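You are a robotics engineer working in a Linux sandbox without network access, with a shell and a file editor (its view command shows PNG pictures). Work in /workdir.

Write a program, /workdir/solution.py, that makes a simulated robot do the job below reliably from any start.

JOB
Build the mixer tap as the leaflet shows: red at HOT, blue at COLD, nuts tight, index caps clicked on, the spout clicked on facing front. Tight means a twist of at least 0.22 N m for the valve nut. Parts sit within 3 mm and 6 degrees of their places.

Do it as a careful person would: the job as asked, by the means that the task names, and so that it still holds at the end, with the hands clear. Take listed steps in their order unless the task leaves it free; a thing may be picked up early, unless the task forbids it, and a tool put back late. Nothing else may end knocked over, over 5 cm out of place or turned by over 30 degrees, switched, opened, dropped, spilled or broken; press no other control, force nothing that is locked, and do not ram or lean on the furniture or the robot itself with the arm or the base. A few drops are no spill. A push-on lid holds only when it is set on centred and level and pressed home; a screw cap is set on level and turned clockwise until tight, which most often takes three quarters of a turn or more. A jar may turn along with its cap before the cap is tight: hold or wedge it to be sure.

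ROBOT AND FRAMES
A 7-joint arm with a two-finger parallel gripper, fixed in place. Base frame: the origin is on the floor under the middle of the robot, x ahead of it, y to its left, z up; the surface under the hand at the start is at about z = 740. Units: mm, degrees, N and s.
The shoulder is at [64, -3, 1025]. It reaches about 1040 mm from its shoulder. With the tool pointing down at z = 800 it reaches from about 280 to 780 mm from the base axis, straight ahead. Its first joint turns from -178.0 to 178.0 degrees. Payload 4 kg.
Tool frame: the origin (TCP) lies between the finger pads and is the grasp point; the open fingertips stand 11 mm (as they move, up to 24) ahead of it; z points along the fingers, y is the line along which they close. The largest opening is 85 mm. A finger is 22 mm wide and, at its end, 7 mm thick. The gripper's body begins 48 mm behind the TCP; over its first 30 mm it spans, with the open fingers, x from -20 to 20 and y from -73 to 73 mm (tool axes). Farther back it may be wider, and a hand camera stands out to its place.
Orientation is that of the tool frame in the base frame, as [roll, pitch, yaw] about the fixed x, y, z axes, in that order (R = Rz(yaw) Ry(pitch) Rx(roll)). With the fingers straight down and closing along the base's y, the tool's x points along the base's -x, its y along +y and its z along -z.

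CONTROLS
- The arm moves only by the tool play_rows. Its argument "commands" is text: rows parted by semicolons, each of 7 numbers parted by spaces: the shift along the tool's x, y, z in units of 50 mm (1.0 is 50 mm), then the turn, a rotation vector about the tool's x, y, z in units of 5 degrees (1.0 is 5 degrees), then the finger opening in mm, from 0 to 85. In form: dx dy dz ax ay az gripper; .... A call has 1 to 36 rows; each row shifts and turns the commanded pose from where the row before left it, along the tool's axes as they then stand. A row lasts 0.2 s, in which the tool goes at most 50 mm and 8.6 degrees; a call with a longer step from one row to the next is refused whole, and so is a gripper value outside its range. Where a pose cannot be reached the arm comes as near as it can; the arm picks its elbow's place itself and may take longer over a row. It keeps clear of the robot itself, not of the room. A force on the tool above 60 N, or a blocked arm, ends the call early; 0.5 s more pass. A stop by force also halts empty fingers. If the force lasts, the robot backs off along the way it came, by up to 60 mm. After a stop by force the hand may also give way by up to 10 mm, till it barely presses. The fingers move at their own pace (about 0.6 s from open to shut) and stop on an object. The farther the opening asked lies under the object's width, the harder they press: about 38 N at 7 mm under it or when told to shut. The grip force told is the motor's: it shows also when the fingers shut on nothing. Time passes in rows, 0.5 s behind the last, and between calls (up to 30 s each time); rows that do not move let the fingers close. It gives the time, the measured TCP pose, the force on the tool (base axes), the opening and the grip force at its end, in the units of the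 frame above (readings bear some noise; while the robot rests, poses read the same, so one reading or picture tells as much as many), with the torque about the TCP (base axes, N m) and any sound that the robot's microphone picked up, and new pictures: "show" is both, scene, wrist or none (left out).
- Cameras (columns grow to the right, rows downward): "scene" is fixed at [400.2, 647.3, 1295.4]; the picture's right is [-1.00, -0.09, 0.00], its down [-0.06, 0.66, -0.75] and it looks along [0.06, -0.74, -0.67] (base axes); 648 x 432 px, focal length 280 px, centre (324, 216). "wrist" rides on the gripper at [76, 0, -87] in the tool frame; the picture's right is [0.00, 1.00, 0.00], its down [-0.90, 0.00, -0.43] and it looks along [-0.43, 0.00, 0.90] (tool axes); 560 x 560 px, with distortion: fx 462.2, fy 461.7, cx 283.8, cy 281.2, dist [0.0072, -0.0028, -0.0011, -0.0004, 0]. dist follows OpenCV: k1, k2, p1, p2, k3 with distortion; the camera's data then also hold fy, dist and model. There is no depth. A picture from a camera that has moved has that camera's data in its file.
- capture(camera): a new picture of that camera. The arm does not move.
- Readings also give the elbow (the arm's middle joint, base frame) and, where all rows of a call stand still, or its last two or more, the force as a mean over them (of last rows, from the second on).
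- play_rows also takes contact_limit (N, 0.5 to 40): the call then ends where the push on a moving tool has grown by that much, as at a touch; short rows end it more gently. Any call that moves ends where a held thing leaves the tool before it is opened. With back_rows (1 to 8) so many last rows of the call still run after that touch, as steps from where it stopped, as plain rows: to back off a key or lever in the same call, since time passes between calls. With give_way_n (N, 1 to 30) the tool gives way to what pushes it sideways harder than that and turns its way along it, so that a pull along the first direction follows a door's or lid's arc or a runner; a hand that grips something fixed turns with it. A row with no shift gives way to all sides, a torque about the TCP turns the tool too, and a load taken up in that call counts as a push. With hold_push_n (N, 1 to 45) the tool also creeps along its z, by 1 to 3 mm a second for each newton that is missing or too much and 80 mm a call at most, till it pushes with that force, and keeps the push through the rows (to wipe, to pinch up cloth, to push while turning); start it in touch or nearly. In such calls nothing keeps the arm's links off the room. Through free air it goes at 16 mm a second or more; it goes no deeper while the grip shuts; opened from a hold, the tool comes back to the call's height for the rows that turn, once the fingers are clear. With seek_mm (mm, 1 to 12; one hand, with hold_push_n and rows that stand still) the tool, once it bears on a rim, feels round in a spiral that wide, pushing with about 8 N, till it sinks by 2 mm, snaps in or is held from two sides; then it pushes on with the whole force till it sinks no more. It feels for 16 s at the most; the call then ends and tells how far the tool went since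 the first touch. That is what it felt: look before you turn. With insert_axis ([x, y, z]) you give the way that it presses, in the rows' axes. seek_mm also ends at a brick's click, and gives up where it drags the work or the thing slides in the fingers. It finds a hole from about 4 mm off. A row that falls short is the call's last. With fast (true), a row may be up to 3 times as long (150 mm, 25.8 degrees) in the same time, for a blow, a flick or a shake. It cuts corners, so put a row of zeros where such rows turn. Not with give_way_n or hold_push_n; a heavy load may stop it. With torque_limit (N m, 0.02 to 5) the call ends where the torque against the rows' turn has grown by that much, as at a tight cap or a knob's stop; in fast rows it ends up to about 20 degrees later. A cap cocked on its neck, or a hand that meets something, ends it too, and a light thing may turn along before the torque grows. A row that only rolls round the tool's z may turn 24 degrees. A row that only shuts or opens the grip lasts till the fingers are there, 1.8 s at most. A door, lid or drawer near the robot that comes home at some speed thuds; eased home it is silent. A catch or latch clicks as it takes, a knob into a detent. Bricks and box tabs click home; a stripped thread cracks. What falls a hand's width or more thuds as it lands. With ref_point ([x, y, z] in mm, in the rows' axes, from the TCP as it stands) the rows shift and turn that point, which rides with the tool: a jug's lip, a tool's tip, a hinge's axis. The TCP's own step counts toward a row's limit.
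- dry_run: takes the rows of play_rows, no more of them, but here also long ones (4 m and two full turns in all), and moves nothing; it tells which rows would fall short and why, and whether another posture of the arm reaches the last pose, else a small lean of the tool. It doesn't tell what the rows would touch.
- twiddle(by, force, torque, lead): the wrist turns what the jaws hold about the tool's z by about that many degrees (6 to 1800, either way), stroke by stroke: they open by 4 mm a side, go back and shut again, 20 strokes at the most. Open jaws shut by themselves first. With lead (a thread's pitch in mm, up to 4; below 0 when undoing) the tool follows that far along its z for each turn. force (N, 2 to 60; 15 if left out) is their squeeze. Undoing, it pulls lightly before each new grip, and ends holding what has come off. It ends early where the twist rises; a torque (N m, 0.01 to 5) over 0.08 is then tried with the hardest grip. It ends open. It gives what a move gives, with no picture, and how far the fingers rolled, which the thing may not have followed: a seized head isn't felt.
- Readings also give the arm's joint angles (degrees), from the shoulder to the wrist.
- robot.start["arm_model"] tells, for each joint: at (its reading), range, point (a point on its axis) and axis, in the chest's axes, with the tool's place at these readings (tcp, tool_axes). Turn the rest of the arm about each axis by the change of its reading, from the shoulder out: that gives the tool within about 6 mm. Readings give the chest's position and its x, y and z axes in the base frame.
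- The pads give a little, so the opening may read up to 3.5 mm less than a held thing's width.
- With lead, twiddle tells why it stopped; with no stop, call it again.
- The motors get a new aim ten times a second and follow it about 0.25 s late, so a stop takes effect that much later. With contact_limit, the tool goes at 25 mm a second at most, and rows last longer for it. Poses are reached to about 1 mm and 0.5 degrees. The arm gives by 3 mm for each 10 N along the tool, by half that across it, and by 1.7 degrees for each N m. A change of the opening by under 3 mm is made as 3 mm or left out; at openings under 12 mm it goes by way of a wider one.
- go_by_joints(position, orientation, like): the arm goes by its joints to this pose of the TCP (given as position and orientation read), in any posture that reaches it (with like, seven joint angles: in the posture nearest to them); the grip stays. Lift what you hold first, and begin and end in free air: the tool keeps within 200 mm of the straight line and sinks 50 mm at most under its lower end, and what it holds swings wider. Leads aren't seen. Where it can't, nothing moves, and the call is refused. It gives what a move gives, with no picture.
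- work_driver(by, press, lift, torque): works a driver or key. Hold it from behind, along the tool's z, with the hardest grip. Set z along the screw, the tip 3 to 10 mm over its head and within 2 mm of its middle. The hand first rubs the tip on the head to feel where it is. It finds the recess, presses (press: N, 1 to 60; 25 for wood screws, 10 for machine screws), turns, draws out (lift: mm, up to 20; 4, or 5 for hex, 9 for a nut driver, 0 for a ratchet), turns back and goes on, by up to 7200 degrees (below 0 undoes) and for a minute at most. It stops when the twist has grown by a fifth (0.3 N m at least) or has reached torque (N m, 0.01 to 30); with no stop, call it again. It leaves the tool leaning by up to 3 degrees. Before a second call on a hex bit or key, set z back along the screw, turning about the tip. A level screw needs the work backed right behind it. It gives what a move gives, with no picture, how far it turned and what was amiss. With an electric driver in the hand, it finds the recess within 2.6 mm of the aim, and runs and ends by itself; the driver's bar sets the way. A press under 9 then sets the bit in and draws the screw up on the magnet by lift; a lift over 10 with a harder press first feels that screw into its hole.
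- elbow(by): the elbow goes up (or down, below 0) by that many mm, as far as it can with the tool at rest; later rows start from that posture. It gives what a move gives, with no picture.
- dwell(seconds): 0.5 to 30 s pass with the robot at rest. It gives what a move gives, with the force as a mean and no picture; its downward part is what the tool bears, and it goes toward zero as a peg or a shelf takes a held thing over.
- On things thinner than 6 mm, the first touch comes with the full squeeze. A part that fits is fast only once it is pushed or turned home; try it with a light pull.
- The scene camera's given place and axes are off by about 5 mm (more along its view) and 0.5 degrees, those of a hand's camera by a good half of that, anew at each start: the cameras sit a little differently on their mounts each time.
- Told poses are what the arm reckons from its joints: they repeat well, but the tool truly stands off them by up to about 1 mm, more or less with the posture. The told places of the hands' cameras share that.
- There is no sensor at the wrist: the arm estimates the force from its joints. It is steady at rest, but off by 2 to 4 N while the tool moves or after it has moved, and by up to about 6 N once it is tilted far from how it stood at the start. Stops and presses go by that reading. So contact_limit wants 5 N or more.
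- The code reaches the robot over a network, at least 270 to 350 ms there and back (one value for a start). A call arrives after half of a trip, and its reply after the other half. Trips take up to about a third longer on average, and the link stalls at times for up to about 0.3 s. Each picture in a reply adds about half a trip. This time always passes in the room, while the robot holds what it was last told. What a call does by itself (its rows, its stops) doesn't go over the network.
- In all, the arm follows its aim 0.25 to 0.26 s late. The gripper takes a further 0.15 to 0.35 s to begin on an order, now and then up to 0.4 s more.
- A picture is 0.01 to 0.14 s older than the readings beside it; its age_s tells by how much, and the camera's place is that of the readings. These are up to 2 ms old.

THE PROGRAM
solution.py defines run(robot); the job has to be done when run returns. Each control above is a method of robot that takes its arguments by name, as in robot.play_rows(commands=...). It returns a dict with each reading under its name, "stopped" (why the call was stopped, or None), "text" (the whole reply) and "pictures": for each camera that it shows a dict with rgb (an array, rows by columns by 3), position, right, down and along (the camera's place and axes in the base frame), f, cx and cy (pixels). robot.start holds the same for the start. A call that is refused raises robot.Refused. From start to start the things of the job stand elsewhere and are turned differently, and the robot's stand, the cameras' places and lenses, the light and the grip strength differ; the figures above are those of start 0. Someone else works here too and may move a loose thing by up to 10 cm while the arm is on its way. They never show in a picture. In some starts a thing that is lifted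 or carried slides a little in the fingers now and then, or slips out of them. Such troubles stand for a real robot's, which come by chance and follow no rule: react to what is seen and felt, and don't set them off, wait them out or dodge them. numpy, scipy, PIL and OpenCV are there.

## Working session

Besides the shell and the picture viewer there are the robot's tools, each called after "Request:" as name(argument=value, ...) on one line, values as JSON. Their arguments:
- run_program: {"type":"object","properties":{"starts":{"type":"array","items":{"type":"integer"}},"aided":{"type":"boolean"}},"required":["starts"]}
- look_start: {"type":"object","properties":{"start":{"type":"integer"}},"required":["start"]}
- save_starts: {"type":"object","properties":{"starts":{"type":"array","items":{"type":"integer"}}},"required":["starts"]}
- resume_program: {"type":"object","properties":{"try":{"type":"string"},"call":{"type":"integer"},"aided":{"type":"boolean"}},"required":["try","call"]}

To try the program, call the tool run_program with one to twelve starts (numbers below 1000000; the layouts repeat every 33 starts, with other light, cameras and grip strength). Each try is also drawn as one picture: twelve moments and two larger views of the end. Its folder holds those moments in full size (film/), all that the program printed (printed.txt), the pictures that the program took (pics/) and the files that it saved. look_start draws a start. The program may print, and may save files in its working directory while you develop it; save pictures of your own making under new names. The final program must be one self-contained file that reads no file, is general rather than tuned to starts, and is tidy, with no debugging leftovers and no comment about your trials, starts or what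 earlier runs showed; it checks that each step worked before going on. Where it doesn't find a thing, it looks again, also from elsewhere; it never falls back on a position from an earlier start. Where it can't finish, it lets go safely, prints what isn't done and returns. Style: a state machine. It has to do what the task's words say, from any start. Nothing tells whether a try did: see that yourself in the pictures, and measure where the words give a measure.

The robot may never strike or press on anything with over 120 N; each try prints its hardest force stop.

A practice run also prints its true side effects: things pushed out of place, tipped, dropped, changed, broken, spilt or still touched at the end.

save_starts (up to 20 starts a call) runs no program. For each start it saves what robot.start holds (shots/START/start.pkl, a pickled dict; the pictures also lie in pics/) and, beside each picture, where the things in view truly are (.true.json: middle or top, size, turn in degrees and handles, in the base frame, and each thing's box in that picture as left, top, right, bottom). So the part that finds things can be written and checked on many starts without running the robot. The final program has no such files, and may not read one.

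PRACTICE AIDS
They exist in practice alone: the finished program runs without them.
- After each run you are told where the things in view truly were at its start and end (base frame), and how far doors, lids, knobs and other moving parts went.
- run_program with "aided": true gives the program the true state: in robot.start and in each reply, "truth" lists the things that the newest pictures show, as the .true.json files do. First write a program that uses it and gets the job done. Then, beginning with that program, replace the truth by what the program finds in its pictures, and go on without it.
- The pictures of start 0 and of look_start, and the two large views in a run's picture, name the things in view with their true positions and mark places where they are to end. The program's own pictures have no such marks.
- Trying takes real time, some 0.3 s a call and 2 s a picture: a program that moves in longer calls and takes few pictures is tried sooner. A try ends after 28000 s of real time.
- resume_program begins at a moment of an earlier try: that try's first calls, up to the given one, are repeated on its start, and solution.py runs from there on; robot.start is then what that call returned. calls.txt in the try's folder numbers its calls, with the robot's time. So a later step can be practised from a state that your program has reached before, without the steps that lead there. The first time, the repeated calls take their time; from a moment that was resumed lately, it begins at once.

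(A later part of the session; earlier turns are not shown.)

```bash
cd /workdir; cat src/10_head.py src/20_parts.py src/30_arm.py
```

```text
"""Builds the mixer tap in the leaflet's order.

The hand camera finds the tap's plate, is calibrated on it and then finds every part.
A state machine takes the parts one by one through find, grasp, carry, fit and check.
Units are mm, degrees, N and N m; poses are (position, rotation matrix) in the base frame.
"""
import itertools
from dataclasses import dataclass

import cv2
import numpy as np
from scipy.optimize import least_squares
from scipy.spatial.transform import Rotation

BENCH = 740.0
UP = np.array([0.0, 0.0, 1.0])


# ---------------------------------------------------------------- geometry

def wrap(angle, period=360.0):
    return (angle + period / 2) % period - period / 2


def turn(vector):
    """Rotation matrix of a rotation vector in degrees."""
    return cv2.Rodrigues(np.radians(np.asarray(vector, float)))[0]


def turn_vector(matrix):
    return Rotation.from_matrix(matrix).as_rotvec(degrees=True)


def about_z(angle):
    return turn([0, 0, angle])


def about_x(angle):
    return turn([angle, 0, 0])


def about_y(angle):
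    return turn([0, angle, 0])


def bearing(vector):
    return float(np.degrees(np.arctan2(vector[1], vector[0])))


def unit(vector):
    return vector / np.linalg.norm(vector, axis=-1, keepdims=True)


def at_height(point, z):
    return np.array([point[0], point[1], z], float)


def apart(a, b):
    """Level distance between two points."""
    return float(np.hypot(a[0] - b[0], a[1] - b[1]))


def apart3(a, b):
    """Distance between the positions of two poses."""
    return float(np.linalg.norm(a[0] - b[0]))


def angle_between(a, b):
    """Angle between the rotations of two poses."""
    return float(np.linalg.norm(turn_vector(a[1].T @ b[1])))


def attitude(heading, lean=0.0):
    """Fingers down and the camera towards `heading`; the fingertips lean that way too."""
    return about_z(heading) @ about_y(-lean) @ np.diag([1.0, -1.0, -1.0])


def line(start, end, step, angle_step=6.0):
    """Poses from one pose (left out) straight to another, in steps no longer than given."""
    shift, spin = end[0] - start[0], turn_vector(start[1].T @ end[1])
    n = int(np.ceil(max(np.linalg.norm(shift) / step, np.linalg.norm(spin) / angle_step, 1)))
    return [(start[0] + shift * k / n, start[1] @ turn(spin * k / n)) for k in range(1, n + 1)]


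# ---------------------------------------------------------------- the tap and its parts

@dataclass(frozen=True)
class Kind:
    """A kind of part. Heights count from its foot, those of its place on the tap from the bench."""
    name: str
    shape: tuple    # (radius, top) of the upright cylinders that enclose it
    rims: tuple     # (height, radius) of the level circles that show from above
    width: float    # gap of the fingers on it
    tips: float     # height of the fingertips on it
    entry: float    # height of its foot where it would stick if it were off centre
    seat: float     # height of its foot where it comes to rest
    straddle: float  # gap at which the fingertips land on its top once it is fitted
    colour: str = ""

    @property
    def height(self):
        return max(top for _, top in self.shape)

    @property
    def waist(self):
        """The height at which it is gripped when it has fallen."""
        return RISER - 9 if self.name == "spout" else self.shape[0][1] / 2

    @property
    def girth(self):
        """The gap of the fingers on it when it has fallen."""
        return self.width if self.name == "spout" else 2 * self.shape[0][0] - 0.5

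    @property
    def slack(self):
        """How far it can slide down in the fingers and still be held."""
        return min(self.height - self.tips - 5, 28)

    @property
    def clicks(self):
        return self.name.endswith(("cap", "spout"))

    def level_rims(self, foot=0.0):
        return [(0, 0, foot + height, radius) for height, radius in self.rims]


RED_VALVE, BLUE_VALVE = (Kind(f"{colour} valve", ((11.2, 20), (5, 62)), ((20, 11), (61.5, 4.4)),
                              10, 28, 74, 54, 0, colour) for colour in ("red", "blue"))
NUT = Kind("valve nut", ((20.6, 16),), ((16, 20.5), (16, 5.2)), 40.3, 3, 103, 68, 18)
SHROUD = Kind("valve shroud", ((25.2, 26),), ((26, 24.9), (26, 5.5)), 49, 8, 92, 60, 18)
HANDLE = Kind("cross handle", ((29, 21),), ((21, 11.4), (21, 5.3)), 33, 5, 116, 86, 16)
RED_CAP, BLUE_CAP = (Kind(f"{colour} index cap", ((9.5, 14),), ((13, 8.5),), 18.9, 3, 116, 107.3, 0, colour)
                     for colour in ("red", "blue"))
RING = Kind("bearing ring", ((17.6, 9),), ((9, 17.6), (8.5, 10.8)), 34.6, 2, 110, 68, 26)
COLLAR = Kind("spout collar", ((22, 14),), ((14, 21.8), (14, 11)), 43.8, 3, 110, 68, 28)
SPOUT = Kind("spout", ((14.5, 34), (10, 99)), (), 19.6, 70, 110, 82, 0)

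STEPS = [(RED_VALVE, "hot"), (BLUE_VALVE, "cold"), (NUT, "hot"), (NUT, "cold"),
         (SHROUD, "hot"), (SHROUD, "cold"), (HANDLE, "hot"), (HANDLE, "cold"),
         (RED_CAP, "hot"), (BLUE_CAP, "cold"), (RING, "middle"), (COLLAR, "middle"), (SPOUT, "middle")]
SMALL_KINDS = [RED_VALVE, BLUE_VALVE, NUT, SHROUD, HANDLE, RED_CAP, BLUE_CAP, RING, COLLAR]

# The body in the frame of its plate: x to the back, y to the left. Rims are (x, y, height, radius).
SOCKET_Y, PLATE_HEIGHT = 90.0, 12.0
SOCKET_RIMS = [(0, 0, 74, 16), (0, 0, 74, 12.5), (0, 0, 60, 25)]
SPIGOT_RIMS = [(0, 0, 110, 8.5), (0, 0, 68, 22)]
PLATE_SCREWS = [(x, y, 13, 4) for x in (-42, 42) for y in (-138, 138)]
BODY_RIMS = ([(0, y, h, r) for y in (-SOCKET_Y, SOCKET_Y) for _, _, h, r in SOCKET_RIMS]
             + SPIGOT_RIMS + PLATE_SCREWS)
LABEL = (-43.0, 11.0)      # x and height of the HOT and COLD labels
ARM_HEIGHT = 11.7          # of a handle's four arms
NUT_PITCH, NUT_TRAVEL, NUT_TORQUE = 1.5, 5.0, 0.35

# The spout rises from its foot and arches over along its y axis; its stand is measured from that foot.
STAND_HEIGHT, RISER, ARCH, TUBE = 12.0, 99.0, 60.4, 9.8

LEAFLET_WIDTH, LEAFLET_HEIGHT, LEAFLET_SLOPE = 420.0, 265.0, 0.45


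def column(x, y, radius, top, foot=0.0):
    """Obstacles are upright blocks with round corners: x, y, radius, foot, top, half sides and yaw."""
    return x, y, radius, foot, top, 0, 0, 0


def slab(xs, ys, top):
    return np.mean(xs), np.mean(ys), 0, -20, top, np.ptp(xs) / 2, np.ptp(ys) / 2, 0


def on_arch(bend):
    """The middle of the spout's tube where it has bent by this angle."""
    return np.array([0, ARCH, RISER]) - about_x(-bend) @ [0, ARCH, 0]


def part_blocks(kind):
    """A part as blocks about its own foot; the spout's arch runs along y."""
    blocks = [column(0, 0, radius, top) for radius, top in kind.shape]
    if kind is SPOUT:
        blocks += [column(x, y, 10.5, z + 10, z - 10) for x, y, z in map(on_arch, range(10, 181, 10))]
        blocks.append(column(0, 2 * ARCH, 13, 100, 70))
    return blocks


BODY_BLOCKS = ([slab((-55, 55), (-150, 150), PLATE_HEIGHT), slab((-13, 13), (-70, 70), 55)]
               + [column(0, y, r, top) for y in (-SOCKET_Y, SOCKET_Y) for r, top in ((25, 60), (16.5, 74))]
               + [column(0, 0, 22, 68), column(0, 0, 10.5, 110)])
STAND_BLOCKS = [slab((-25, 25), (-25, 145), 0), column(0, 0, 10, 28), column(0, 2 * ARCH, 13, 74)]
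LEAFLET_LEVELS = [0, 4, 8, 13, 19, 26, 35, *range(45, int(LEAFLET_HEIGHT) + 1, 20)]
LEAFLET_BLOCKS = [slab((LEAFLET_SLOPE * foot - min(foot / 10, 5), 190), (-4 - LEAFLET_WIDTH / 2, LEAFLET_WIDTH / 2 + 4),
                       top) for foot, top in zip(LEAFLET_LEVELS, LEAFLET_LEVELS[1:])]


@dataclass(eq=False)
class Thing:
    """Where something stands: the middle of its foot and its turn about the upright."""
    place: np.ndarray
    yaw: float = 0.0
    kind: Kind = None
    score: float = 0.0

    def point(self, offset):
        return self.place + np.asarray(offset, float) @ about_z(self.yaw).T

    def local(self, point):
        return (point - self.place) @ about_z(self.yaw)

    def blocks(self, blocks):
        """Blocks in the thing's own frame, carried over to the base frame."""
        blocks = np.array(blocks, float)
        blocks[:, :2] = self.point(blocks[:, :3] * [1, 1, 0])[:, :2]
        blocks[:, 3:5] += self.place[2]
        blocks[:, 7] += self.yaw
        return blocks
# ---------------------------------------------------------------- the arm and the hand

CAMERA_AT = np.array([76.0, 0.0, -87.0])
CAMERA_LEAN = 25.4
PAD_WIDTH = 22.0
JOINT_MARGINS = np.array([8, 8, 8, 12, 8, 6, 22])
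MOST_RECLINE = 5.0      # an upper arm that leans back farther may meet the robot's body
OUT_OF_REACH = "out of reach"


def fingertip(gap):
    """How far the fingertips stand ahead of the TCP; they swing on an arc as they open."""
    return 24.4 - 57 + np.sqrt(57 ** 2 - (max(gap - 10, 0) / 2) ** 2)


def hand_spheres(gap):
    """The fingers, gripper, camera and wrist as spheres (x, y, z, radius) in the tool frame."""
    half, tip = gap / 2, fingertip(gap)
    joints = np.array([[half + 3.5, tip - 3.5, 3.5], [half + 6.5, tip - 11, 6.5], [half + 7, tip - 34, 7],
                       [half + 18, tip - 48, 11], [max(54, half + 19), -71, 12], [25, -90, 14]])
    links = np.vstack([np.linspace(a, b, 3, endpoint=False) for a, b in zip(joints, joints[1:])])
    spheres = [(edge * (12 - r if z > tip - 20 else 7.5), side * y, z, r)
               for y, z, r in links for side in (-1, 1) for edge in (-1, 1)]
    spheres += [(0, y, -68, 21) for y in (-20, 0, 20)]
    spheres += [(0, 0, z, 39.5) for z in range(-118, -240, -18)] + [(0, 0, z, 48) for z in (-265, -290, -315)]
    spheres += [(80, 0, -97, 19), (52, 0, -110, 11), (-40, 0, -93, 17), (-40, 0, -107, 17)]
    spheres += [(56, y, -147, 17) for y in (-31, -10, 10, 31)]
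    return np.array(spheres, float)


class Kinematics:
    """The arm as a shoulder, an elbow and a wrist: enough to judge reach and to choose postures."""

    def __init__(self, start):
        model = start["arm_model"]
        axes, origin = np.array(start["chest axes"]), np.array(start["chest position"])
        points = np.array(model["point"] + [model["tcp"]]) @ axes + origin
        self.shoulder = at_height(points[0], points[1][2])
        self.upper, self.fore, self.hand = (np.linalg.norm(points[b] - points[a])
                                            for a, b in ((1, 3), (3, 5), (5, 7)))
        self.range = np.array(model["range"])

    def azimuth(self, point):
        return bearing(np.asarray(point)[:2] - self.shoulder[:2])

    def joints(self, pose, near=None):
        """Joint angles with the elbow up, or None where the pose is not comfortably reached.

        The wrist has two ways to any pose; with `near`, it keeps to the way of those angles if it can.
        """
        wrist = pose[0] - self.hand * pose[1][:, 2] - self.shoulder
        span = np.linalg.norm(wrist)
        bend = (span ** 2 - self.upper ** 2 - self.fore ** 2) / (2 * self.upper * self.fore)
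        if abs(bend) >= 1:
            return None
        q4 = np.arccos(bend)
        q2 = np.arccos(wrist[2] / span) - np.arctan2(self.fore * np.sin(q4), self.upper + self.fore * bend)
        q1, q2, q4 = bearing(wrist), np.degrees(q2), np.degrees(q4)
        m = (about_z(q1) @ about_y(q2 + q4)).T @ pose[1] @ about_z(180)
        q5 = -wrap(bearing(m[:, 2]), 180)
        m = about_z(q5) @ m
        q6 = np.degrees(np.arctan2(m[0, 2], m[2, 2]))
        q7 = -bearing((about_y(-q6) @ m)[:, 0])
        q = np.array([q1, q2, 0.0, q4, q5, q6, q7])
        if q2 < -MOST_RECLINE or np.any(np.minimum(q - self.range[:, 0], self.range[:, 1] - q) < JOINT_MARGINS):
            return None
        flipped = np.array([*q[:4], wrap(q5 + 180), -q6, wrap(q7 + 180)])
        if near is not None and abs(flipped[4] - near[4]) < 90 and np.all(np.abs(flipped) < self.range[:, 1] - 3):
            return flipped
        return q

    def pose(self, q):
        upper = about_z(q[0]) @ about_y(q[1])
        fore = upper @ about_z(-q[2]) @ about_y(q[3])
        tool = fore @ about_z(-q[4]) @ about_y(q[5]) @ about_z(180 - q[6])
        return self.shoulder + self.upper * upper[:, 2] + self.fore * fore[:, 2] + self.hand * tool[:, 2], tool

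    def swing(self, start, q0, end, q1):
        """The poses passed when the joints go evenly from one posture to another."""
        off0, off1 = start[0] - self.pose(q0)[0], end[0] - self.pose(q1)[0]
        n = int(max(np.abs(q1 - q0).max() / 6, np.linalg.norm(end[0] - start[0]) / 12, 2))
        poses = []
        for t in np.linspace(0, 1, n + 1):
            position, rotation = self.pose(q0 + t * (q1 - q0))
            poses.append((position + (1 - t) * off0 + t * off1, rotation))
        return poses

    def eased(self, pose):
        """The pose, leaning outwards, inwards or down as far as the reach demands; None if that does not help."""
        outwards = about_z(self.azimuth(pose[0])) @ [0, -1 if apart(pose[0], self.shoulder) > 450 else 1, 0]
        down = np.cross(UP, pose[1][:, 2])
        for lean, axis in itertools.product(range(0, 41, 2), (outwards, down)):
            candidate = pose[0], turn(lean * axis) @ pose[1]
            if self.joints(candidate) is not None:
                return candidate
        return None


def clearance(poses, spheres, blocks):
    """Least gap, up to 40 mm, between spheres that ride on the tool and upright blocks."""
    centres = np.concatenate([spheres[:, :3] @ r.T + p for p, r in poses])
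    radii = np.tile(spheres[:, 3], len(poses))
    low = centres[:, 2] - radii < blocks[:, 4].max() + 40
    centres, radii = centres[low], radii[low]
    if not len(centres):
        return 40.0
    margin = blocks[:, 2:3] + np.hypot(blocks[:, 5:6], blocks[:, 6:7]) + 90
    near = np.all((blocks[:, :2] > centres[:, :2].min(0) - margin)
                  & (blocks[:, :2] < centres[:, :2].max(0) + margin), axis=1)
    x, y, radius, foot, top, half_x, half_y, yaw = blocks[near].T
    offset = (centres[:, 0:1] - x + 1j * (centres[:, 1:2] - y)) * np.exp(-1j * np.radians(yaw))
    level = np.hypot(np.maximum(np.abs(offset.real) - half_x, 0), np.maximum(np.abs(offset.imag) - half_y, 0))
    upright = np.maximum(centres[:, 2:3] - top, foot - centres[:, 2:3])
    gaps = np.hypot(np.maximum(level - radius, 0), np.maximum(upright, 0)) - radii[:, None]
    return float(gaps.min(initial=40.0))


class Dropped(Exception):
    """The held part has left the fingers."""


class Trouble(Exception):
    """A step did not go as planned; the message says how."""


class Hand:
    """Moves the robot. Rows are relative, so it keeps track of the commanded pose."""

    def __init__(self, robot):
        self.robot = robot
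        self.reading = robot.start
        self.aim = self.pose
        self.opening = 85.0
        self.snapped = False

    @property
    def pose(self):
        rotation = Rotation.from_euler("xyz", self.reading["orientation"], degrees=True)
        return np.array(self.reading["position"], float), rotation.as_matrix()

    @property
    def joints(self):
        return np.array(self.reading["joint angles"], float)

    @property
    def gap(self):
        return self.reading["finger_gap"]

    @property
    def force(self):
        return np.array(self.reading.get("mean force", self.reading["ft_force"]), float)

    def take(self, reply):
        """Notes a reply and returns why the call stopped, if it did."""
        self.reading = reply
        self.snapped |= any(word in reply["text"].partition("heard")[2] for word in ("snap", "click"))
        stopped = reply["stopped"] or (OUT_OF_REACH if OUT_OF_REACH in reply["text"] else None)
        if stopped:
            self.aim = self.pose
            if "left the tool" in stopped:
                raise Dropped("it slipped out of the fingers")
        return stopped

    def play(self, poses, **options):
        """Goes through the poses, one a row. Returns why it stopped early, or None."""
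        for first in range(0, len(poses), 36):
            path, rows = [self.aim] + poses[first:first + 36], []
            for (p, r), (position, rotation) in zip(path, path[1:]):
                row = [*(r.T @ (position - p) / 50), *(turn_vector(r.T @ rotation) / 5), self.opening]
                rows.append(" ".join(f"{value:.5f}" for value in row))
            reply = self.robot.play_rows(commands=";".join(rows), **options)
            self.aim = path[-1]
            stopped = self.take(reply)
            if stopped and "on the row's line" in stopped:
                self.aim = min((pose for a, b in zip(path, path[1:]) for pose in line(a, b, 0.2)),
                               key=lambda pose: np.linalg.norm(pose[0] - self.pose[0]))
            if stopped:
                return stopped
        return None

    def move(self, pose, step=20.0, rest=1, **options):
        return self.play(line(self.aim, pose, step) + [pose] * rest, **options)

    def shift(self, offset, step=20.0, rest=1, **options):
        return self.move((self.aim[0] + offset, self.aim[1]), step, rest, **options)

    def grip(self, opening):
        self.opening = float(np.clip(opening, 0, 85))
        self.play([self.aim] * 2)

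    def trim(self):
        """After a move through free air: makes up for any drift of the commanded pose."""
        if apart3(self.aim, self.pose) > 1.6:
            goal, self.aim = self.aim, self.pose
            self.move(goal, 6)

    def unload(self):
        """Takes the push off what the hand rests on."""
        self.shift((self.pose[0] - self.aim[0]) * UP, 4)

    def seek(self, width):
        """Feels round on a rim till the held part sinks."""
        down = -self.aim[1].T @ UP
        self.play([self.aim] * 2, hold_push_n=10, seek_mm=width, insert_axis=down.tolist())
        self.aim = self.pose

    def swing(self, poses, joints):
        """Goes by the joints along these poses; in halves where they bow out too far for one call."""
        points = np.array([position for position, _ in poses])
        chord = np.linspace(points[0], points[-1], len(points))
        if len(poses) > 4 and (np.linalg.norm(points - chord, axis=1).max() > 140
                               or points[:, 2].min() < chord[:, 2].min() - 35):
            half = len(poses) // 2
            middle = self.joints + (joints - self.joints) * half / (len(poses) - 1)
            return self.swing(poses[:half + 1], middle) or self.swing(poses[half:], joints)
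        angles = Rotation.from_matrix(poses[-1][1]).as_euler("xyz", degrees=True)
        try:
            reply = self.robot.go_by_joints(position=points[-1].tolist(), orientation=angles.tolist(),
                                            like=joints.tolist())
        except self.robot.Refused:
            return self.play([pose for a, b in zip(poses, poses[1:]) for pose in line(a, b, 30)] + poses[-1:])
        self.aim = poses[-1]
        return self.take(reply)
```

```bash
cd /workdir; cat dev/hooks.py dev/inject.py; echo; grep -n "COUNT_SETBACK" runs/039_start218/log.txt | head -30
```

```text
# ---- development only: logging
import pickle, sys, time, traceback
LOG = open('log.txt', 'w'); SHOTS = []; DEV = dict(extra=True, state='')
def dlog(*a):
    print(*a, file=LOG); LOG.flush()
_print = print
def print(*a, **k):
    if k: _print(*a, **k)
    elif str(a[0]).startswith(('Not done', 'The tap', 'CRASH', 'calls')): DEV.setdefault('said', []).append(' '.join(map(str, a)))
def r1(x): return np.round(np.asarray(x, float), 1).tolist()
class Spy:
    def __init__(s, robot):
        s.r = robot; s.start = robot.start; s.Refused = robot.Refused; s.n = 0; s.job = None; s.T = {}
    def __getattr__(s, name):
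        def call(**k):
            try: r = getattr(s.r, name)(**k)
            except s.r.Refused as e:
                dlog('REFUSED', name, e); raise
            s.n += 1
            if name == 'capture':
                j = s.job; pic = r['pictures'][k['camera']]
                SHOTS.append(dict(n=s.n, state=DEV['state'], step=13 - len(j.todo), pic={a: (cv2.imencode('.jpg', b, [1, 98])[1] if a == 'rgb' else b) for a, b in pic.items()}, cam=k['camera'], pose=j.hand.pose, gap=j.hand.gap, mount=j.mount, tap=j.world.tap and (j.world.tap.place, j.world.tap.yaw), truth=r.get('truth'), hold=j.hold and (j.hold.lean, j.hold.foot)))
                s.truth = r.get('truth') or []
                for t in s.truth:
                    old = s.T.setdefault(t['name'], [])
                    if not any(np.linalg.norm(np.subtract(o['centre'], t['centre'])) < 1.5 and abs(o['tilt'] - t['tilt']) < 3 for o in old):
                        if len(j.todo) < 13 or DEV['state'] not in ('seek_tap', 'survey', 'calibrate'): dlog('      TRUE', t['name'], t['centre'], 'yaw', t['yaw'], 'tilt', t['tilt'], t['foot_top_z'])
                        old.append(t)
                dlog('   #%d capture %d' % (s.n, len(SHOTS) - 1))
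            else:
                extra = [l for l in r['text'].split('\n') if not l.startswith(('time', 'position', 'orientation', 'ft_force', 'wrist_torque', 'finger_gap', 'grasp_force', 'joint', 'elbow', 'chest', 'mean force'))]
                dlog('   #%d %s t%.0f' % (s.n, name[:4], r['time']), {a: b for a, b in k.items() if a not in ('commands', 'like', 'position', 'orientation')} or '', 'aim', r1(s.job.hand.aim[0]) if name == 'play_rows' else r1(k.get('position', 0)), 'at', r['position'], r['orientation'], 'F', r['ft_force'], 'T', r['wrist_torque'], 'g', r['finger_gap'], 'q3 %.0f' % r['joint angles'][2], ' | '.join(extra)[:300].replace("the force on the tool changed by as much as was asked; the commanded pose now lies on the row's line, as far along as the tool got", 'TOUCH'))
            return r
        return call
def spy_state(name):
    f = getattr(Job, name)
    def g(self, *a):
        DEV['state'] = name
        dlog(name.upper(), self.todo[0][0].name + ' ' + self.todo[0][1] if self.todo else '', *a, *(['part', r1(self.part.place), 'yaw %.0f' % self.part.yaw, 'lean', self.access.hold.lean, 'head %.0f' % self.access.heading] if name in ('approach', 'grasp') else []))
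        if DEV['extra'] and name in ('carry', 'fit'):
            self.hand.play([self.hand.aim] * 1); self.robot.capture(camera='wrist')
            t = min([t for t in self.robot.truth if t['name'].endswith(self.kind.name)], key=lambda t: apart(t['centre'], self.foot()), default=None)
            if t and self.kind is not SPOUT:
                R = about_z(bearing(self.hand.pose[1][:, 0]))
                dlog('   INHAND', name, self.kind.name, r1((np.array(t['centre']) - self.foot() - UP * t['size'][2] / 2) @ R), 'tilt', t['tilt'], 'gap', self.hand.gap)
        if name == 'calibrate' or name == 'choose' and len(self.todo) == 13: dlog('   tap', r1(self.world.tap.place), round(self.world.tap.yaw, 2), r1(self.mount), [(p.kind.name, r1(p.place[:2]), round(p.score, 2)) for p in self.world.loose])
        if DEV['extra'] and name in ('setback',) and isinstance(a[0], Dropped):
            self.robot.capture(camera='wrist'); self.robot.capture(camera='scene')
        if name == 'setback' and not isinstance(a[0], (Dropped, Trouble)): dlog('Traceback', repr(a[0]), traceback.format_exception(a[0])[-3:])
        if name in ('aim', 'advance') and self.kind in (HANDLE, SPOUT): dlog('   twist %.1f' % self.world.twist(self.part))
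        if name == 'pick_up': dlog('   fallen', r1(self.part.waist), 'axis', np.round(self.part.axes[:, 2], 2).tolist(), 'S %.2f' % self.part.score)
        if name == 'examine': dlog('   suspects', [(r1(p.waist), round(p.tilt), round(float(p.score), 2)) for p in self.suspects])
        if name == 'set_down': dlog('   hold lean', self.hold.lean, r1(self.hold.foot), self.hold.tilts())
        if name == 'carry' and 'inject' in globals(): inject(self)
        if name == 'fit' and 'inject' in globals(): inject_fit(self)
        return f(self, *a)
    setattr(Job, name, g)
for _n in [n for n, f in list(vars(Job).items()) if callable(f) and n not in ('__init__', 'run', 'guarded', 'travel', 'look', 'look_down', 'foot', 'look_closely', 'look_at_stand', 'count_in', 'push_home', 'close_on', 'retreat', 'let_off', 'reach_for', 'within_reach')]: spy_state(_n)
def run(robot):
    spy = Spy(robot); job = spy.job = Job(spy); DEV['extra'] = 'truth' in robot.start; t0 = time.time()
    try: job.run()
    except Exception: traceback.print_exc(file=LOG); print('CRASH', traceback.format_exc()[-300:])
    finally:
        LOG.flush(); pickle.dump(SHOTS, open('shots.pkl', 'wb')); print('calls', spy.n, 'sim', job.hand.reading['time'], 'real', round(time.time() - t0)); _print(DEV['said'][0], len(DEV['said']) - 1, DEV['said'][-1])

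# ---- experiment: let parts go on their way, to practise the recovery
INJECT = dict(done=set(), rng=None)
def inject(job):
    step = 13 - len(job.todo); hand = job.hand
    if INJECT['rng'] is None: INJECT['rng'] = np.random.default_rng(int(np.asarray(job.robot.start['pictures']['wrist']['rgb'], float).sum()))
    rng = INJECT['rng']
    if step in INJECT['done']: return
    INJECT['done'].add(step)
    if rng.random() > CHANCE.get(job.kind.name.split()[-1], 0.4): return
    t = rng.uniform(0.0, 0.8) ** 1.5; goal = (1 - t) * job.foot() + t * job.world.station(job.station)
    goal[2] = BENCH + rng.uniform(55, 150)
    spheres = np.vstack([hand_spheres(70), job.hold.spheres()])
    pose = job.hold.pose(goal, job.access.heading)
    lean = turn([*rng.normal(0, 18 if job.kind is not SPOUT else 3, 2), 0])
    for up in range(0, 200, 10):
        p = job.arm.eased((pose[0] + up * UP, lean @ pose[1]))
        if p and clearance([p], spheres, job.world.blocks()) > 12: break
    else: return
    job.travel(p); hand.grip(job.kind.width + 14); hand.play([hand.aim] * 6)
    dlog('INJECT', job.kind.name, r1(job.foot()))
    raise Dropped('it was let go')
CHANCE = dict(valve=0.25, nut=0.3, shroud=0.3, handle=0.3, cap=0.45, ring=0.4, collar=0.3, spout=1)

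def inject_fit(job):
    if job.kind in (HANDLE, SPOUT) and INJECT['rng'].random() < 0.6:
        a = INJECT['rng'].uniform(-12, 12); job.access.heading += a; dlog('INJECT twist', round(a, 1))
        job.hand.move(job.hold.pose(job.foot(), job.access.heading), 5)

680:COUNT_SETBACK spout middle it was let go
738:COUNT_SETBACK spout middle it cannot be fitted from where it lies, at a tilt of 91 degrees
772:COUNT_SETBACK spout middle it cannot be fitted from where it lies, at a tilt of 92 degrees
811:COUNT_SETBACK spout middle it is not on the tap
860:COUNT_SETBACK spout middle it is nowhere to be seen
926:COUNT_SETBACK spout middle it is nowhere to be seen
974:COUNT_SETBACK spout middle it is nowhere to be seen
1022:COUNT_SETBACK spout middle it is nowhere to be seen
1088:COUNT_SETBACK spout middle it is nowhere to be seen
1136:COUNT_SETBACK spout middle it is nowhere to be seen
1184:COUNT_SETBACK spout middle it is nowhere to be seen
1250:COUNT_SETBACK spout middle it is nowhere to be seen
1298:COUNT_SETBACK spout middle it is nowhere to be seen
1346:COUNT_SETBACK spout middle it is nowhere to be seen
1412:COUNT_SETBACK spout middle it is nowhere to be seen
1460:COUNT_SETBACK spout middle it is nowhere to be seen
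1508:COUNT_SETBACK spout middle it is nowhere to be seen
1574:COUNT_SETBACK spout middle it is nowhere to be seen
1622:COUNT_SETBACK spout middle it is nowhere to be seen
1670:COUNT_SETBACK spout middle it is nowhere to be seen
1736:COUNT_SETBACK spout middle it is nowhere to be seen
```

```bash
cd /workdir; cat src/46_outline.py src/48_world.py
```

```text
# ---------------------------------------------------------------- parts in any posture

SPACING = 3.0           # between the points of an outline
SPOUT_LYING = 91.7      # the tilt of the spout's riser when it lies flat
MIRROR = 0.71           # the sides of a shiny bar that lies mirror the bench, so it seems thinner by this much
# An outline is a table of points: place, tangent, two normals of which one must face the camera by
# the given cosine, that cosine, the sideways offset of a silhouette, and whether it is a spot of colour.


def circle(height, radius, facing, side=0, least=0.0, y=0.0, painted=0):
    """A level circle that shows from above (facing 1) or below (-1) and, with `side`, on its near half."""
    angles = np.linspace(0, 2 * np.pi, int(2 * np.pi * radius / SPACING) + 1, endpoint=False)
    return [(radius * c, y + radius * s, height, -s, c, 0, 0, 0, facing, side * c, side * s, 0, least, 0, painted)
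            for c, s in zip(np.cos(angles), np.sin(angles))]


def rod(start, end, radius):
    """The two silhouette lines of a round bar."""
    start, end = np.array(start, float), np.array(end, float)
    n = int(np.ceil(np.linalg.norm(end - start) / SPACING))
    return [(*(start + (end - start) * (k + 0.5) / n), *unit(end - start), *[0] * 6, -1, offset, 0)
            for k in range(n) for offset in {radius, -radius}]


def chain(path, radius):
    return [point for a, b in zip(path, path[1:]) for point in rod(a, b, radius)]


def barrel(foot, top, radius, y=0.0):
    return (rod((0, y, foot), (0, y, top), radius)
            + circle(foot, radius, -1, 1, y=y) + circle(top, radius, 1, 1, y=y))


def cup(radius, height, hole, mouth, *inside):
    """A round part with a hole in its top and a mouth below; `inside` is a circle that shows through that."""
    return (barrel(0, height, radius) + circle(height, hole, 1, least=0.2) + circle(0, mouth, -1, least=0.2)
            + (circle(*inside, -1, least=0.6) if inside else []))


def spout_outline(radius=TUBE):
    path = [(0, 0, 38), *map(on_arch, np.linspace(0, 180, 32))]
    return barrel(0, 34, 14.5) + barrel(77, 100, 11.3, 2 * ARCH) + chain(path, radius)


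def arms_outline():
    arms = [np.array([[r, 0, ARM_HEIGHT] for r in (13, 20, 23, 26)]) @ about_z(a) for a in (0, 90, 180, 270)]
    return [point for a, b, c, d in arms for point in rod(a, b, 3.7) + rod(c, d, 4.7)]


def outline(kind):
    if kind in (RED_VALVE, BLUE_VALVE):
        return (barrel(0, 20, 11) + rod((0, 0, 22), (0, 0, 62), 4.6) + circle(62, 4.6, 1, 1)
                + circle(6, 11, 0, 1, 0.2) + circle(14, 11, 0, 1, 0.2) + circle(17, 11, 0, 1, 0.4, painted=1))
    if kind.colour:
        return (cup(9.5, 12, 0, 5.9, 9, 5.9) + rod((0, 0, 0), (0, 0, 11), MIRROR * 9.5)
                + circle(13, 7.8, 2, 1, 0.75, painted=1) + circle(14.4, 3, 2, 1, 0.75, painted=1))
    if kind is HANDLE:
        return cup(11.4, 21, 5.3, 6.9) + arms_outline()
    if kind is SPOUT:
        return spout_outline(MIRROR * TUBE)
    return cup(*{NUT: (20.6, 16, 5.5, 17.9, 11.5, 6.5), SHROUD: (24.9, 26, 5.7, 22.5, 22, 5.5),
                 RING: (17.6, 9, 10.8, 10.8), COLLAR: (22, 14, 10.9, 18.3, 10, 11.5)}[kind])


@dataclass
class Fallen:
    """A part in any posture: the middle of its foot and its axes."""
    kind: Kind
    foot: np.ndarray
    axes: np.ndarray
    score: float = 0.0

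    @classmethod
    def like(cls, thing):
        return cls(thing.kind, thing.place, about_z(thing.yaw))

    @property
    def tilt(self):
        return float(np.degrees(np.arccos(np.clip(self.axes[2, 2], -1, 1))))

    def flipped(self):
        return Fallen(self.kind, self.foot + self.kind.height * self.axes[:, 2], self.axes @ about_y(180), self.score)

    def lookalikes(self):
        """Poses that may be taken for this one: upside down, or the spout turned along its arch."""
        if self.kind is not SPOUT:
            return [(self.flipped().foot, self.flipped().axes)] * 3
        centre = np.array([0, ARCH, RISER])
        turned = [self.axes @ about_z(side) @ about_x(angle) for side in (0, 180) for angle in range(-40, 41, 10)]
        return [(self.foot + (self.axes - axes) @ centre, axes) for axes in turned]

    @property
    def spots(self):
        return self.foot + np.array(outline(self.kind))[:, :3] @ self.axes.T

    @property
    def waist(self):
        return self.foot + self.kind.waist * self.axes[:, 2]


class Matcher:
    """Scores poses of an outline by how well it lies along the edges in some views."""

    def __init__(self, points, views, colour="", ground=lambda points: BENCH):
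        self.points, self.views, self.ground = np.array(points, np.float32), views, ground
        self.fields = [np.dstack([*edge_field(view.light, view.clear, 0.025),
                                  tinted(view.light, colour) * view.clear, view.clear]) for view in views]
        self.blurred = {}

    def score(self, places, axes, blur):
        """Edges found, less a toll on those looked for, as a share of the outline; edges are blurred in mm."""
        table, total = self.points, 0
        if blur not in self.blurred:
            sigmas = [blur * view.lens[0, 0] / (view.position[2] - BENCH) for view in self.views]
            self.blurred[blur] = [cv2.GaussianBlur(field, (0, 0), sigma) * np.float32([np.hypot(1, sigma)] * 2 + [1, 1])
                                  for field, sigma in zip(self.fields, sigmas)]
        for view, field in zip(self.views, self.blurred[blur]):
            eye = np.einsum("mi,mij->mj", view.position - places, axes).astype(np.float32)
            to_picture = (view.lens @ view.axes @ axes).astype(np.float32).transpose(0, 2, 1)
            rays = table[:, :3] - eye[:, None]
            if table[:, 13].any():
                rays += table[:, 13:14] * unit(np.cross(table[:, 3:6], rays))
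            local, ahead = rays @ to_picture, table[:, 3:6] @ to_picture
            pixels = local[..., :2] / np.maximum(local[..., 2:], 1)
            u, v = np.moveaxis(ahead[..., :2] - pixels * ahead[..., 2:], -1, 0) / np.float32(view.lens[0, 0])
            cosine, sine, tint, clear = np.moveaxis(view.sample(field, pixels), -1, 0)
            length = np.hypot(u, v) + 1e-6
            along = ((v * v - u * u) * cosine - 2 * u * v * sine) / length
            found = np.where(table[:, 14], 2.5 * tint - 0.5 * clear, along)
            facing = np.maximum(unit(eye) @ table[:, 6:9].T, unit(eye) @ table[:, 9:12].T) > table[:, 12]
            total = total + np.mean(facing * (found - 0.25 * length * clear), axis=1)
        return total / len(self.views)

    def best(self, places, axes, count):
        """The poses that score best on blurred edges."""
        scores = [self.score(places[k:k + 1000], axes[k:k + 1000], 2) for k in range(0, len(places), 1000)]
        return [(places[k], axes[k]) for k in np.argsort(-np.concatenate(scores))[:count]]

    def spots(self, places, axes):
        """Some points of the outline in each of these poses."""
        return places[..., None, :] + self.points[::3, :3] @ np.swapaxes(axes, -1, -2)

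    def sunk(self, places, axes):
        """How far the outline reaches into the ground."""
        spots = self.spots(places, axes)
        girth = np.abs(self.points[::3, 13]) * (np.abs(axes[..., 2:, 2]) < 0.3)     # of its bars, where they lie
        return (self.ground(spots) + girth - spots[..., 2]).max(-1)

    def polish(self, poses, spread):
        """Improves each pose by random steps that shrink; `spread` is three shifts and three turns."""
        random, middle = np.random.default_rng(0), self.points[:, :3].mean(0)
        places, axes = map(np.array, zip(*poses))
        for blur, scale in zip(np.repeat([2, 1, 0.3], 6), np.geomspace(1.2, 0.08, 18)):
            shape = len(places), 32, 6
            steps = random.normal(size=shape) * spread * scale * (random.random(shape) < 0.6)
            steps[:, 0] = 0
            turns = Rotation.from_rotvec(steps[..., 3:].reshape(-1, 3), degrees=True).as_matrix()
            turned = turns.reshape(-1, 32, 3, 3) @ axes[:, None]
            moved = (places + axes @ middle)[:, None] + steps[..., :3] - turned @ middle
            scores = self.score(moved.reshape(-1, 3), turned.reshape(-1, 3, 3), blur).reshape(-1, 32)
            scores -= 0.02 * np.maximum(self.sunk(moved, turned) - 1.5, 0)
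            best = np.arange(len(places)), scores.argmax(1)
            places, axes = moved[best], turned[best]
        return list(zip(scores[best], zip(places, axes)))


def find_pose(kind, views, near, ground, guesses=()):
    """The pose of a part that covers about this place and rests in any way on the ground."""
    matcher, random = Matcher(outline(kind), views, kind.colour, ground), np.random.default_rng(0)
    spots, fits, spout = matcher.points[:, :3], [], kind is SPOUT
    swing = 1.2 if spout else 2.7       # the turn that moves the outline by a millimetre
    toll = 0.045 if spout else 0.025

    def seeds(tilt, scatter, n):
        angles = np.column_stack([random.uniform(0, 360, n), random.normal(tilt, scatter, n),
                                  random.normal(180 * (np.arange(n) % 2), scatter if spout else 360)])
        axes = Rotation.from_euler("ZYZ", angles, degrees=True).as_matrix()
        anchors = random.choice(spots, n) * (1 if spout else random.random((n, 1)) ** [1, 1, 0])
        places = near + random.normal(0, 5, (n, 3)) - np.einsum("mij,mj->mi", axes, anchors)
        places[:, 2] += matcher.sunk(places, axes)
        return matcher.best(places, axes, 12 if n > 10000 else 6)

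    def even(pose):
        return np.ptp(ground(matcher.spots(*pose))) == 0

    def plain(poses, scatter=0):
        """Fits in a resting posture, which is less likely on uneven ground."""
        spread = [3, 3, 0.1 + 0.4 * spout, scatter, scatter, 3 * swing]
        return [(score - toll * (not even(pose)), pose) for score, pose in matcher.polish(poses, spread)]

    def askew(poses, spread):
        """Free fits, which have to be clearly better."""
        return [(score - toll, pose) for score, pose in matcher.polish(poses, np.repeat([spread, swing * spread], 3))]

    def best():
        return max(fits, key=lambda fit: fit[0])

    for tilt, scatter, n in [(SPOUT_LYING, 0, 20000)] if spout else [(0, 0, 1500), (180, 0, 1500), (92, 2, 15000)]:
        fits += plain(seeds(tilt, scatter, n), scatter)
    free = seeds(90, 15, 20000) if spout else seeds(90, 50, 12000)
    fits += askew([*free, *(pose for _, pose in fits[::3]), *guesses], 3)
    fits += askew(Fallen(kind, *best()[1]).lookalikes(), 1.5)
    place, axes = best()[1]
    if spout and abs(axes[2, 0]) > 0.99 and even((place, axes)):     # there it can only lie flat
        flat = about_z(bearing(axes[:, 2])) @ about_y(SPOUT_LYING) @ about_z(180 * (axes[2, 0] > 0))
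        fits = plain([(place + matcher.sunk(place, flat) * UP, flat)] * 3)
    return Fallen(kind, *best()[1], best()[0])


def fit_upright(points, views, things, spread):
    """The best of these upright poses of an outline, improved within a spread of shift, height and yaw."""
    matcher = Matcher(points, views)
    poses = matcher.best(*map(np.array, zip(*((thing.place, about_z(thing.yaw)) for thing in things))), 4)
    score, (place, axes) = max(matcher.polish(poses, [spread[0], spread[0], spread[1], 0, 0, spread[2]]),
                               key=lambda fit: fit[0])
    return Thing(place, bearing(axes[:, 0]), SPOUT, score)


def stand_outline():
    """The spout and the board that it stands on, from the spout's foot."""
    corners = [(-25, -25, 0), (25, -25, 0), (25, 145, 0), (-25, 145, 0), (-25, -25, 0)]
    return spout_outline() + circle(1, 3.7, 1, y=40) + circle(1, 3.7, 1, y=80) + chain(corners, 0)


def spout_on_stand(views, guess):
    """The spout on its stand near a guess, or None. Its y axis points to the outlet."""
    spout = fit_upright(stand_outline(), views, [guess], (1.5, 0, 0.5))
    return spout if spout.score > 0.06 else None


def find_stand(views, tap):
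    """The spout on its stand behind the tap, or None."""
    places = tap.point([(x, y, STAND_HEIGHT) for x in range(80, 260, 4) for y in range(-300, 301, 4)])
    things = [Thing(place, tap.yaw + side) for place in places for side in (0, 180)]
    return spout_on_stand(views, fit_upright(stand_outline()[::3], views, things, (2, 0, 1)))


def fit_leaflet(views, rough):
    """The leaflet's place, refined on its edges."""
    corners = [(LEAFLET_SLOPE * z, side * LEAFLET_WIDTH / 2, z) for side, z in ((-1, 120), (-1, 0), (1, 0), (1, 120))]
    things = [Thing(rough.point([x, y, 0]), rough.yaw + yaw)
              for x in range(-12, 13, 2) for y in range(-15, 16, 3) for yaw in np.arange(-3, 3.1, 0.5)]
    return fit_upright(chain(corners, 0), views, things, (1.5, 0, 0.4))


def find_changes(views, earlier, grid):
    """The places, on a grid of points, where the views show edges that earlier ones do not; best first."""
    def contrast(light):
        return np.linalg.norm(np.dstack([cv2.Sobel(light, cv2.CV_32F, *order, scale=1 / 8)
                                         for order in ((1, 0), (0, 1))]), axis=-1)

    total, count = 0, 0.5
    for view, before in zip(views, earlier):
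        corners = view.middle() + [(x, y, 0) for x in (-200, 200) for y in (-200, 200)]
        warp = cv2.getPerspectiveTransform(*(np.float32(v.project(corners)) for v in (before, view)))
        known, clear = (cv2.warpPerspective(image, warp, view.size) for image in (contrast(before.light), before.clear))
        new = np.clip((contrast(view.light) - 1.3 * cv2.dilate(known, np.ones((3, 3), np.uint8))) / 0.05 - 0.4, 0, 1)
        clear = np.float32(clear * view.clear)
        total = total + view.sample(cv2.GaussianBlur(new * clear, (0, 0), 10), view.project(grid))
        count = count + view.sample(cv2.GaussianBlur(clear, (0, 0), 10), view.project(grid))
    change = total / count
    peaks = (change > 0.09) & (change == cv2.dilate(change, np.ones((15, 15), np.uint8)))
    return grid[peaks][np.argsort(-change[peaks])]


# ---------------------------------------------------------------- what is known of the bench

class World:
    """The tap, the spout's stand, the leaflet, the loose parts and the parts already fitted."""

    def __init__(self):
        self.tap = self.stand = self.leaflet = None
        self.hot_side = 1
        self.loose = []
        self.fitted = []
        self.upright = []       # places of loose parts that are known to stand the right way up

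    def station(self, name, height=0.0):
        side = {"hot": self.hot_side, "middle": 0, "cold": -self.hot_side}[name]
        return self.tap.point([0, side * SOCKET_Y, height])

    def seated(self, kind, name):
        """A part as it is to end on the tap. The spout's outlet then points to the front."""
        return Thing(self.station(name, kind.seat), self.tap.yaw + 90, kind)

    def fitted_at(self, kind, name):
        return next((part for part in self.fitted if part.kind is kind and apart(part.place, self.station(name)) < 6),
                    None)

    def twist(self, part):
        """How far a fitted handle or spout is turned from the way it is to stand."""
        return wrap(part.yaw - self.tap.yaw - 90, 90 if part.kind is HANDLE else 360)

    def blocks(self, without=None):
        """Everything that stands on the bench but for one part, as blocks in the base frame."""
        fixed = ((self.tap, BODY_BLOCKS), (self.stand, STAND_BLOCKS), (self.leaflet, LEAFLET_BLOCKS))
        groups = [thing.blocks(blocks) for thing, blocks in fixed if thing]
        groups += [part.blocks(part_blocks(part.kind)) for part in self.loose + self.fitted
                   if not (without and part.kind is without.kind and apart(part.place, without.place) < 6)]
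        return np.vstack(groups + [[column(0, 0, 1500, BENCH - 100)]])

    def top(self, name):
        """How high a station reaches with what is fitted on it."""
        return max(top for x, y, _, _, top, *_ in self.blocks() if apart((x, y), self.station(name)) < 2) - BENCH

    def around(self, part):
        """The blocks but for a part and what it sits on, which the fingers are made to pass closely."""
        blocks = self.blocks(without=part)
        under = (np.hypot(*(blocks[:, :2] - part.place[:2]).T) < 2) | (
            (blocks[:, 4] < part.place[2]) & (blocks[:, 2] == 0))
        return blocks[~under]

    def ground(self, points):
        """The height of the bench, the plate or the stand's board under each point, their very edges left out."""
        on_plate = np.all(np.abs(self.tap.local(points)[..., :2]) < (53, 148), axis=-1)
        on_board = np.all(np.abs(self.stand.local(points)[..., :2] - (0, ARCH)) < (23, 83), axis=-1)
        return BENCH + PLATE_HEIGHT * on_plate + STAND_HEIGHT * on_board

    def open_bench(self, place):
        """Whether one of the tap's parts can stand here: near the plate, but not on it, the stand or the leaflet."""
        taken = ((self.tap, (-60, -155), (60, 155)), (self.stand, (-30, -30), (30, 150)),
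                 (self.leaflet, (0, -LEAFLET_WIDTH / 2), (400, LEAFLET_WIDTH / 2)))
        return abs(self.tap.local(place)[1]) < 680 and not any(
            thing and np.all((thing.local(place)[:2] > low) & (thing.local(place)[:2] < high))
            for thing, low, high in taken)

    def trusts(self, part):
        return any(apart(part.place, place) < 6 for place in self.upright)

    def clear_spot(self, kind, spots):
        """Forgets the loose parts that were taken to stand where a part with these outline spots is."""
        def free(place):
            return np.hypot(*(np.atleast_2d(spots) - place)[:, :2].T).min() > 12.5

        self.loose = [part for part in self.loose if free(part.place) and not part.kind is kind is SPOUT]
        self.upright = [place for place in self.upright if free(place)]

    def sightings(self, view, half=340):
        """The loose parts in a view. The tap and the leaflet's drawings are masked first."""
        for name in ("hot", "middle", "cold"):
            view.hide(self.station(name) + rim_points([(0, 0, 13, 26), (0, 0, 90, 26), (0, 0, 120, 12)])[0])
        if self.leaflet:
            view.hide(self.leaflet.point([(LEAFLET_SLOPE * z + 10, side * (LEAFLET_WIDTH / 2 - 10), z)
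                                          for z in (0, min(LEAFLET_HEIGHT, 0.6 * (view.position[2] - BENCH)))
                                          for side in (-1, 1)]))
        return [part for part in find_parts(view, half) if self.open_bench(part.place)]

    def take_stock(self, views):
        """Replaces the small loose parts by those in these views."""
        seen = [part for view in views for part in self.sightings(view)]
        support = [sum(other.score for other in seen if other.kind is part.kind and apart(other.place, part.place) < 6)
                   for part in seen]
        for part, total in zip(seen, support):
            part.score += 0.2 * (total - part.score)
        self.loose = strongest(seen) + [part for part in self.loose if part.kind is SPOUT]

    def notice(self, view, half):
        """Adds the parts in a view that stand where none was known."""
        self.loose += [part for part in self.sightings(view, half)
                       if all(apart(part.place, other.place) > 25 for other in self.loose)]
```

```bash
cd /workdir; sed -n 772,815p runs/039_start218/log.txt | cut -c1-330; ls runs/039_start218; ls runs/039_start218/film
```

```text
COUNT_SETBACK spout middle it cannot be fitted from where it lies, at a tilt of 92 degrees
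PICK_UP spout middle
   fallen [586.9, -66.2, 751.2] axis [-0.44, 0.9, -0.03] S 0.14
   #575 play t1413  aim [557.8, -90.9, 1043.5] at [558.2, -90.8, 1043.1] [-179.9, -22.5, 129.7] F [-0.2, -0.2, -0.3] T [-0.03, -0.11, -0.14] g 33.5 q3 -2 
   #576 go_b t1417  aim [587.8, -68.1, 841.4] at [587.7, -68.3, 840.9] [-179.9, -1.6, 116.5] F [-0.7, 0.2, -0.7] T [-0.08, -0.2, -0.15] g 33.5 q3 1 
   #577 play t1420 {'contact_limit': 14.0} aim [587.8, -68.1, 841.4] at [587.1, -67.4, 803.7] [-179.9, -1.6, 116.5] F [0.5, 0.2, -0.3] T [-0.17, -0.04, -0.02] g 33.5 q3 1 
   #578 play t1422 {'contact_limit': 10.0} aim [587.4, -67.3, 803.9] at [587.2, -66.6, 766.2] [-179.9, -1.6, 116.5] F [-1.1, -0.5, -0.2] T [-0.03, -0.24, 0.18] g 33.5 q3 0 
   #579 play t1424  aim [587.0, -66.5, 766.4] at [586.9, -66.6, 766.2] [-179.9, -1.6, 116.0] F [-2.1, -0.6, 0.0] T [0.03, -0.29, 0.17] g 20.8 q3 0 
   #580 play t1427  aim [587.0, -66.5, 766.4] at [587.4, -67.0, 810.6] [179.9, -1.5, 116.0] F [-1.5, 0.8, -3.6] T [-0.11, -0.45, -0.01] g 20.8 q3 -0 
CARRY spout middle
   #581 play t1428  aim [587.0, -66.5, 811.4] at [587.3, -67.0, 810.4] [179.9, -1.5, 116.0] F [-1.6, 0.7, -3.5] T [-0.09, -0.46, 0.0] g 20.8 q3 -0 
      TRUE swan neck spout [537.0, -95.0, 797.0] yaw 123.0 tilt 92 [779.0, 815.0]
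   #582 capture 100
   #583 play t1438 {'contact_limit': 14.0} aim [587.0, -66.5, 811.4] at [587.6, -67.5, 1019.6] [179.9, -1.5, 116.1] F [-0.6, 0.6, -4.1] T [-0.13, -0.29, -0.04] g 20.8 q3 -2 
   #584 go_b t1444  aim [807.8, -146.8, 956.3] at [808.0, -146.8, 956.0] [126.7, 0.3, 81.8] F [-0.7, 0.9, -4.2] T [-0.11, -0.23, 0.03] g 20.8 q3 -1 
   #585 go_b t1451  aim [592.7, 157.3, 1020.0] at [593.0, 156.7, 1019.8] [3.2, -87.0, -118.3] F [0.4, 0.2, -2.4] T [-0.02, -0.21, 0.0] g 20.8 q3 -2 
   #586 play t1454 {'contact_limit': 14.0} aim [592.7, 157.3, 1020.0] at [592.9, 157.3, 969.6] [3.7, -87.1, -118.8] F [-1.5, -0.3, -1.6] T [-0.24, -0.22, -0.2] g 20.8 q3 -2 
FIT spout middle
   #587 play t1455  aim [592.7, 157.3, 969.3] at [592.9, 157.3, 969.7] [4.0, -87.1, -119.2] F [-1.4, -0.3, -1.6] T [-0.23, -0.22, -0.2] g 20.8 q3 -2 
      TRUE swan neck spout [543.0, 197.0, 966.0] yaw -115.0 tilt 2 [878.0, 1054.0]
   #588 capture 101
   #589 play t1460 {'contact_limit': 10.0} aim [592.7, 157.3, 969.3] at [592.7, 158.4, 941.1] [7.2, -86.5, -122.3] F [-1.2, 0.9, -1.0] T [0.06, -0.4, -0.22] g 20.8 q3 -2 stopped in row 19: TOUCH
   #590 play t1470 {'hold_push_n': 10, 'seek_mm': 5, 'insert_axis': [-0.9986295347545738, 0.0, -0.05233595624294384]} aim [592.7, 157.3, 941.2] at [597.3, 154.9, 913.6] [4.1, -87.2, -119.1] F [-0.9, 0.4, 0.0] T [-0.07, -0.13, 0.05] g 20.4 q3 -3 the tool went since the first touch: [4.5, -2.9, -27.9] | stopped in row 2: it sank a
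   #591 play t1472 {'contact_limit': 10.0} aim [597.3, 154.9, 913.6] at [597.4, 154.7, 913.7] [3.9, -87.2, -119.0] F [-0.4, 0.5, -1.9] T [-0.08, -0.13, 0.04] g 20.4 q3 -3 
RELEASE spout middle
   #592 play t1473  aim [597.3, 154.9, 914.3] at [597.5, 154.7, 913.7] [4.9, -87.2, -120.0] F [-0.4, 0.2, -1.8] T [-0.06, -0.15, -0.01] g 20.4 q3 -3 
   #593 play t1474  aim [597.3, 154.9, 913.7] at [597.5, 154.7, 913.8] [5.2, -87.2, -120.3] F [-0.5, 0.3, 0.0] T [0.03, -0.03, -0.03] g 33.5 q3 -3 
   #594 play t1477  aim [597.3, 154.9, 913.7] at [565.8, 86.4, 909.7] [179.9, -62.7, 64.9] F [-1.4, 0.6, -0.2] T [-0.01, -0.17, -0.37] g 33.5 q3 11 
CHECK_SPOUT spout middle
   #595 play t1479  aim [565.6, 87.0, 910.0] at [565.8, 86.5, 909.6] [179.9, -62.7, 64.9] F [-1.3, 0.6, -0.2] T [-0.02, -0.18, -0.36] g 84.8 q3 11 
   #596 go_b t1483  aim [699.4, 121.6, 866.3] at [699.5, 121.5, 866.1] [171.6, -43.3, 48.2] F [-0.5, 0.0, 0.8] T [-0.09, 0.06, 0.07] g 84.8 q3 7 
   #597 go_b t1486  aim [750.9, 182.4, 921.0] at [751.7, 182.6, 921.7] [164.5, -44.1, 21.7] F [-1.1, -0.8, -2.2] T [-0.08, -0.29, 0.16] g 84.8 q3 6 
   #598 go_b t1491  aim [456.4, 300.6, 1074.8] at [457.0, 300.2, 1075.1] [-180.0, -55.2, -50.2] F [-1.1, 0.7, -2.1] T [-0.25, -0.27, 0.06] g 84.8 q3 2 
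      TRUE swan neck spout [543.0, 196.0, 907.0] yaw -115.0 tilt 3 [817.0, 997.0]
   #599 capture 102
   #600 go_b t1499  aim [345.2, 164.1, 976.8] at [345.1, 163.7, 976.7] [-169.2, 16.1, 17.3] F [-0.5, -0.8, -0.9] T [-0.07, -0.18, -0.04] g 84.8 q3 -0 
   #601 go_b t1506  aim [456.3, 91.4, 1074.8] at [456.1, 91.8, 1074.9] [-179.6, -55.4, 49.5] F [-1.6, -0.7, -0.5] T [0.05, -0.28, -0.13] g 84.8 q3 5 
   #602 capture 103
SETBACK spout middle it is not on the tap
COUNT_SETBACK spout middle it is not on the tap
WITHDRAW spout middle
   #603 play t1508  aim [456.3, 91.4, 1074.8] at [456.2, 91.7, 1074.9] [-179.6, -55.4, 49.5] F [-1.4, -0.7, -0.4] T [0.05, -0.26, -0.12] g 84.8 q3 5 
SEARCH spout middle
   #604 play t1509  aim [456.3, 91.4, 1074.8] at [456.2, 91.7, 1074.9] [-179.6, -55.4, 49.5] F [-1.4, -0.7, -0.5] T [0.06, -0.26, -0.13] g 84.8 q3 5 
calls.txt
film
film.png
log.txt
pics
printed.txt
shots.pkl
solution.py
00_0s.png
01_80s.png
02_163s.png
03_330s.png
04_632s.png
05_874s.png
06_1151s.png
07_1422s.png
08_1954s.png
09_2699s.png
10_2995s.png
11_3457s.png
```

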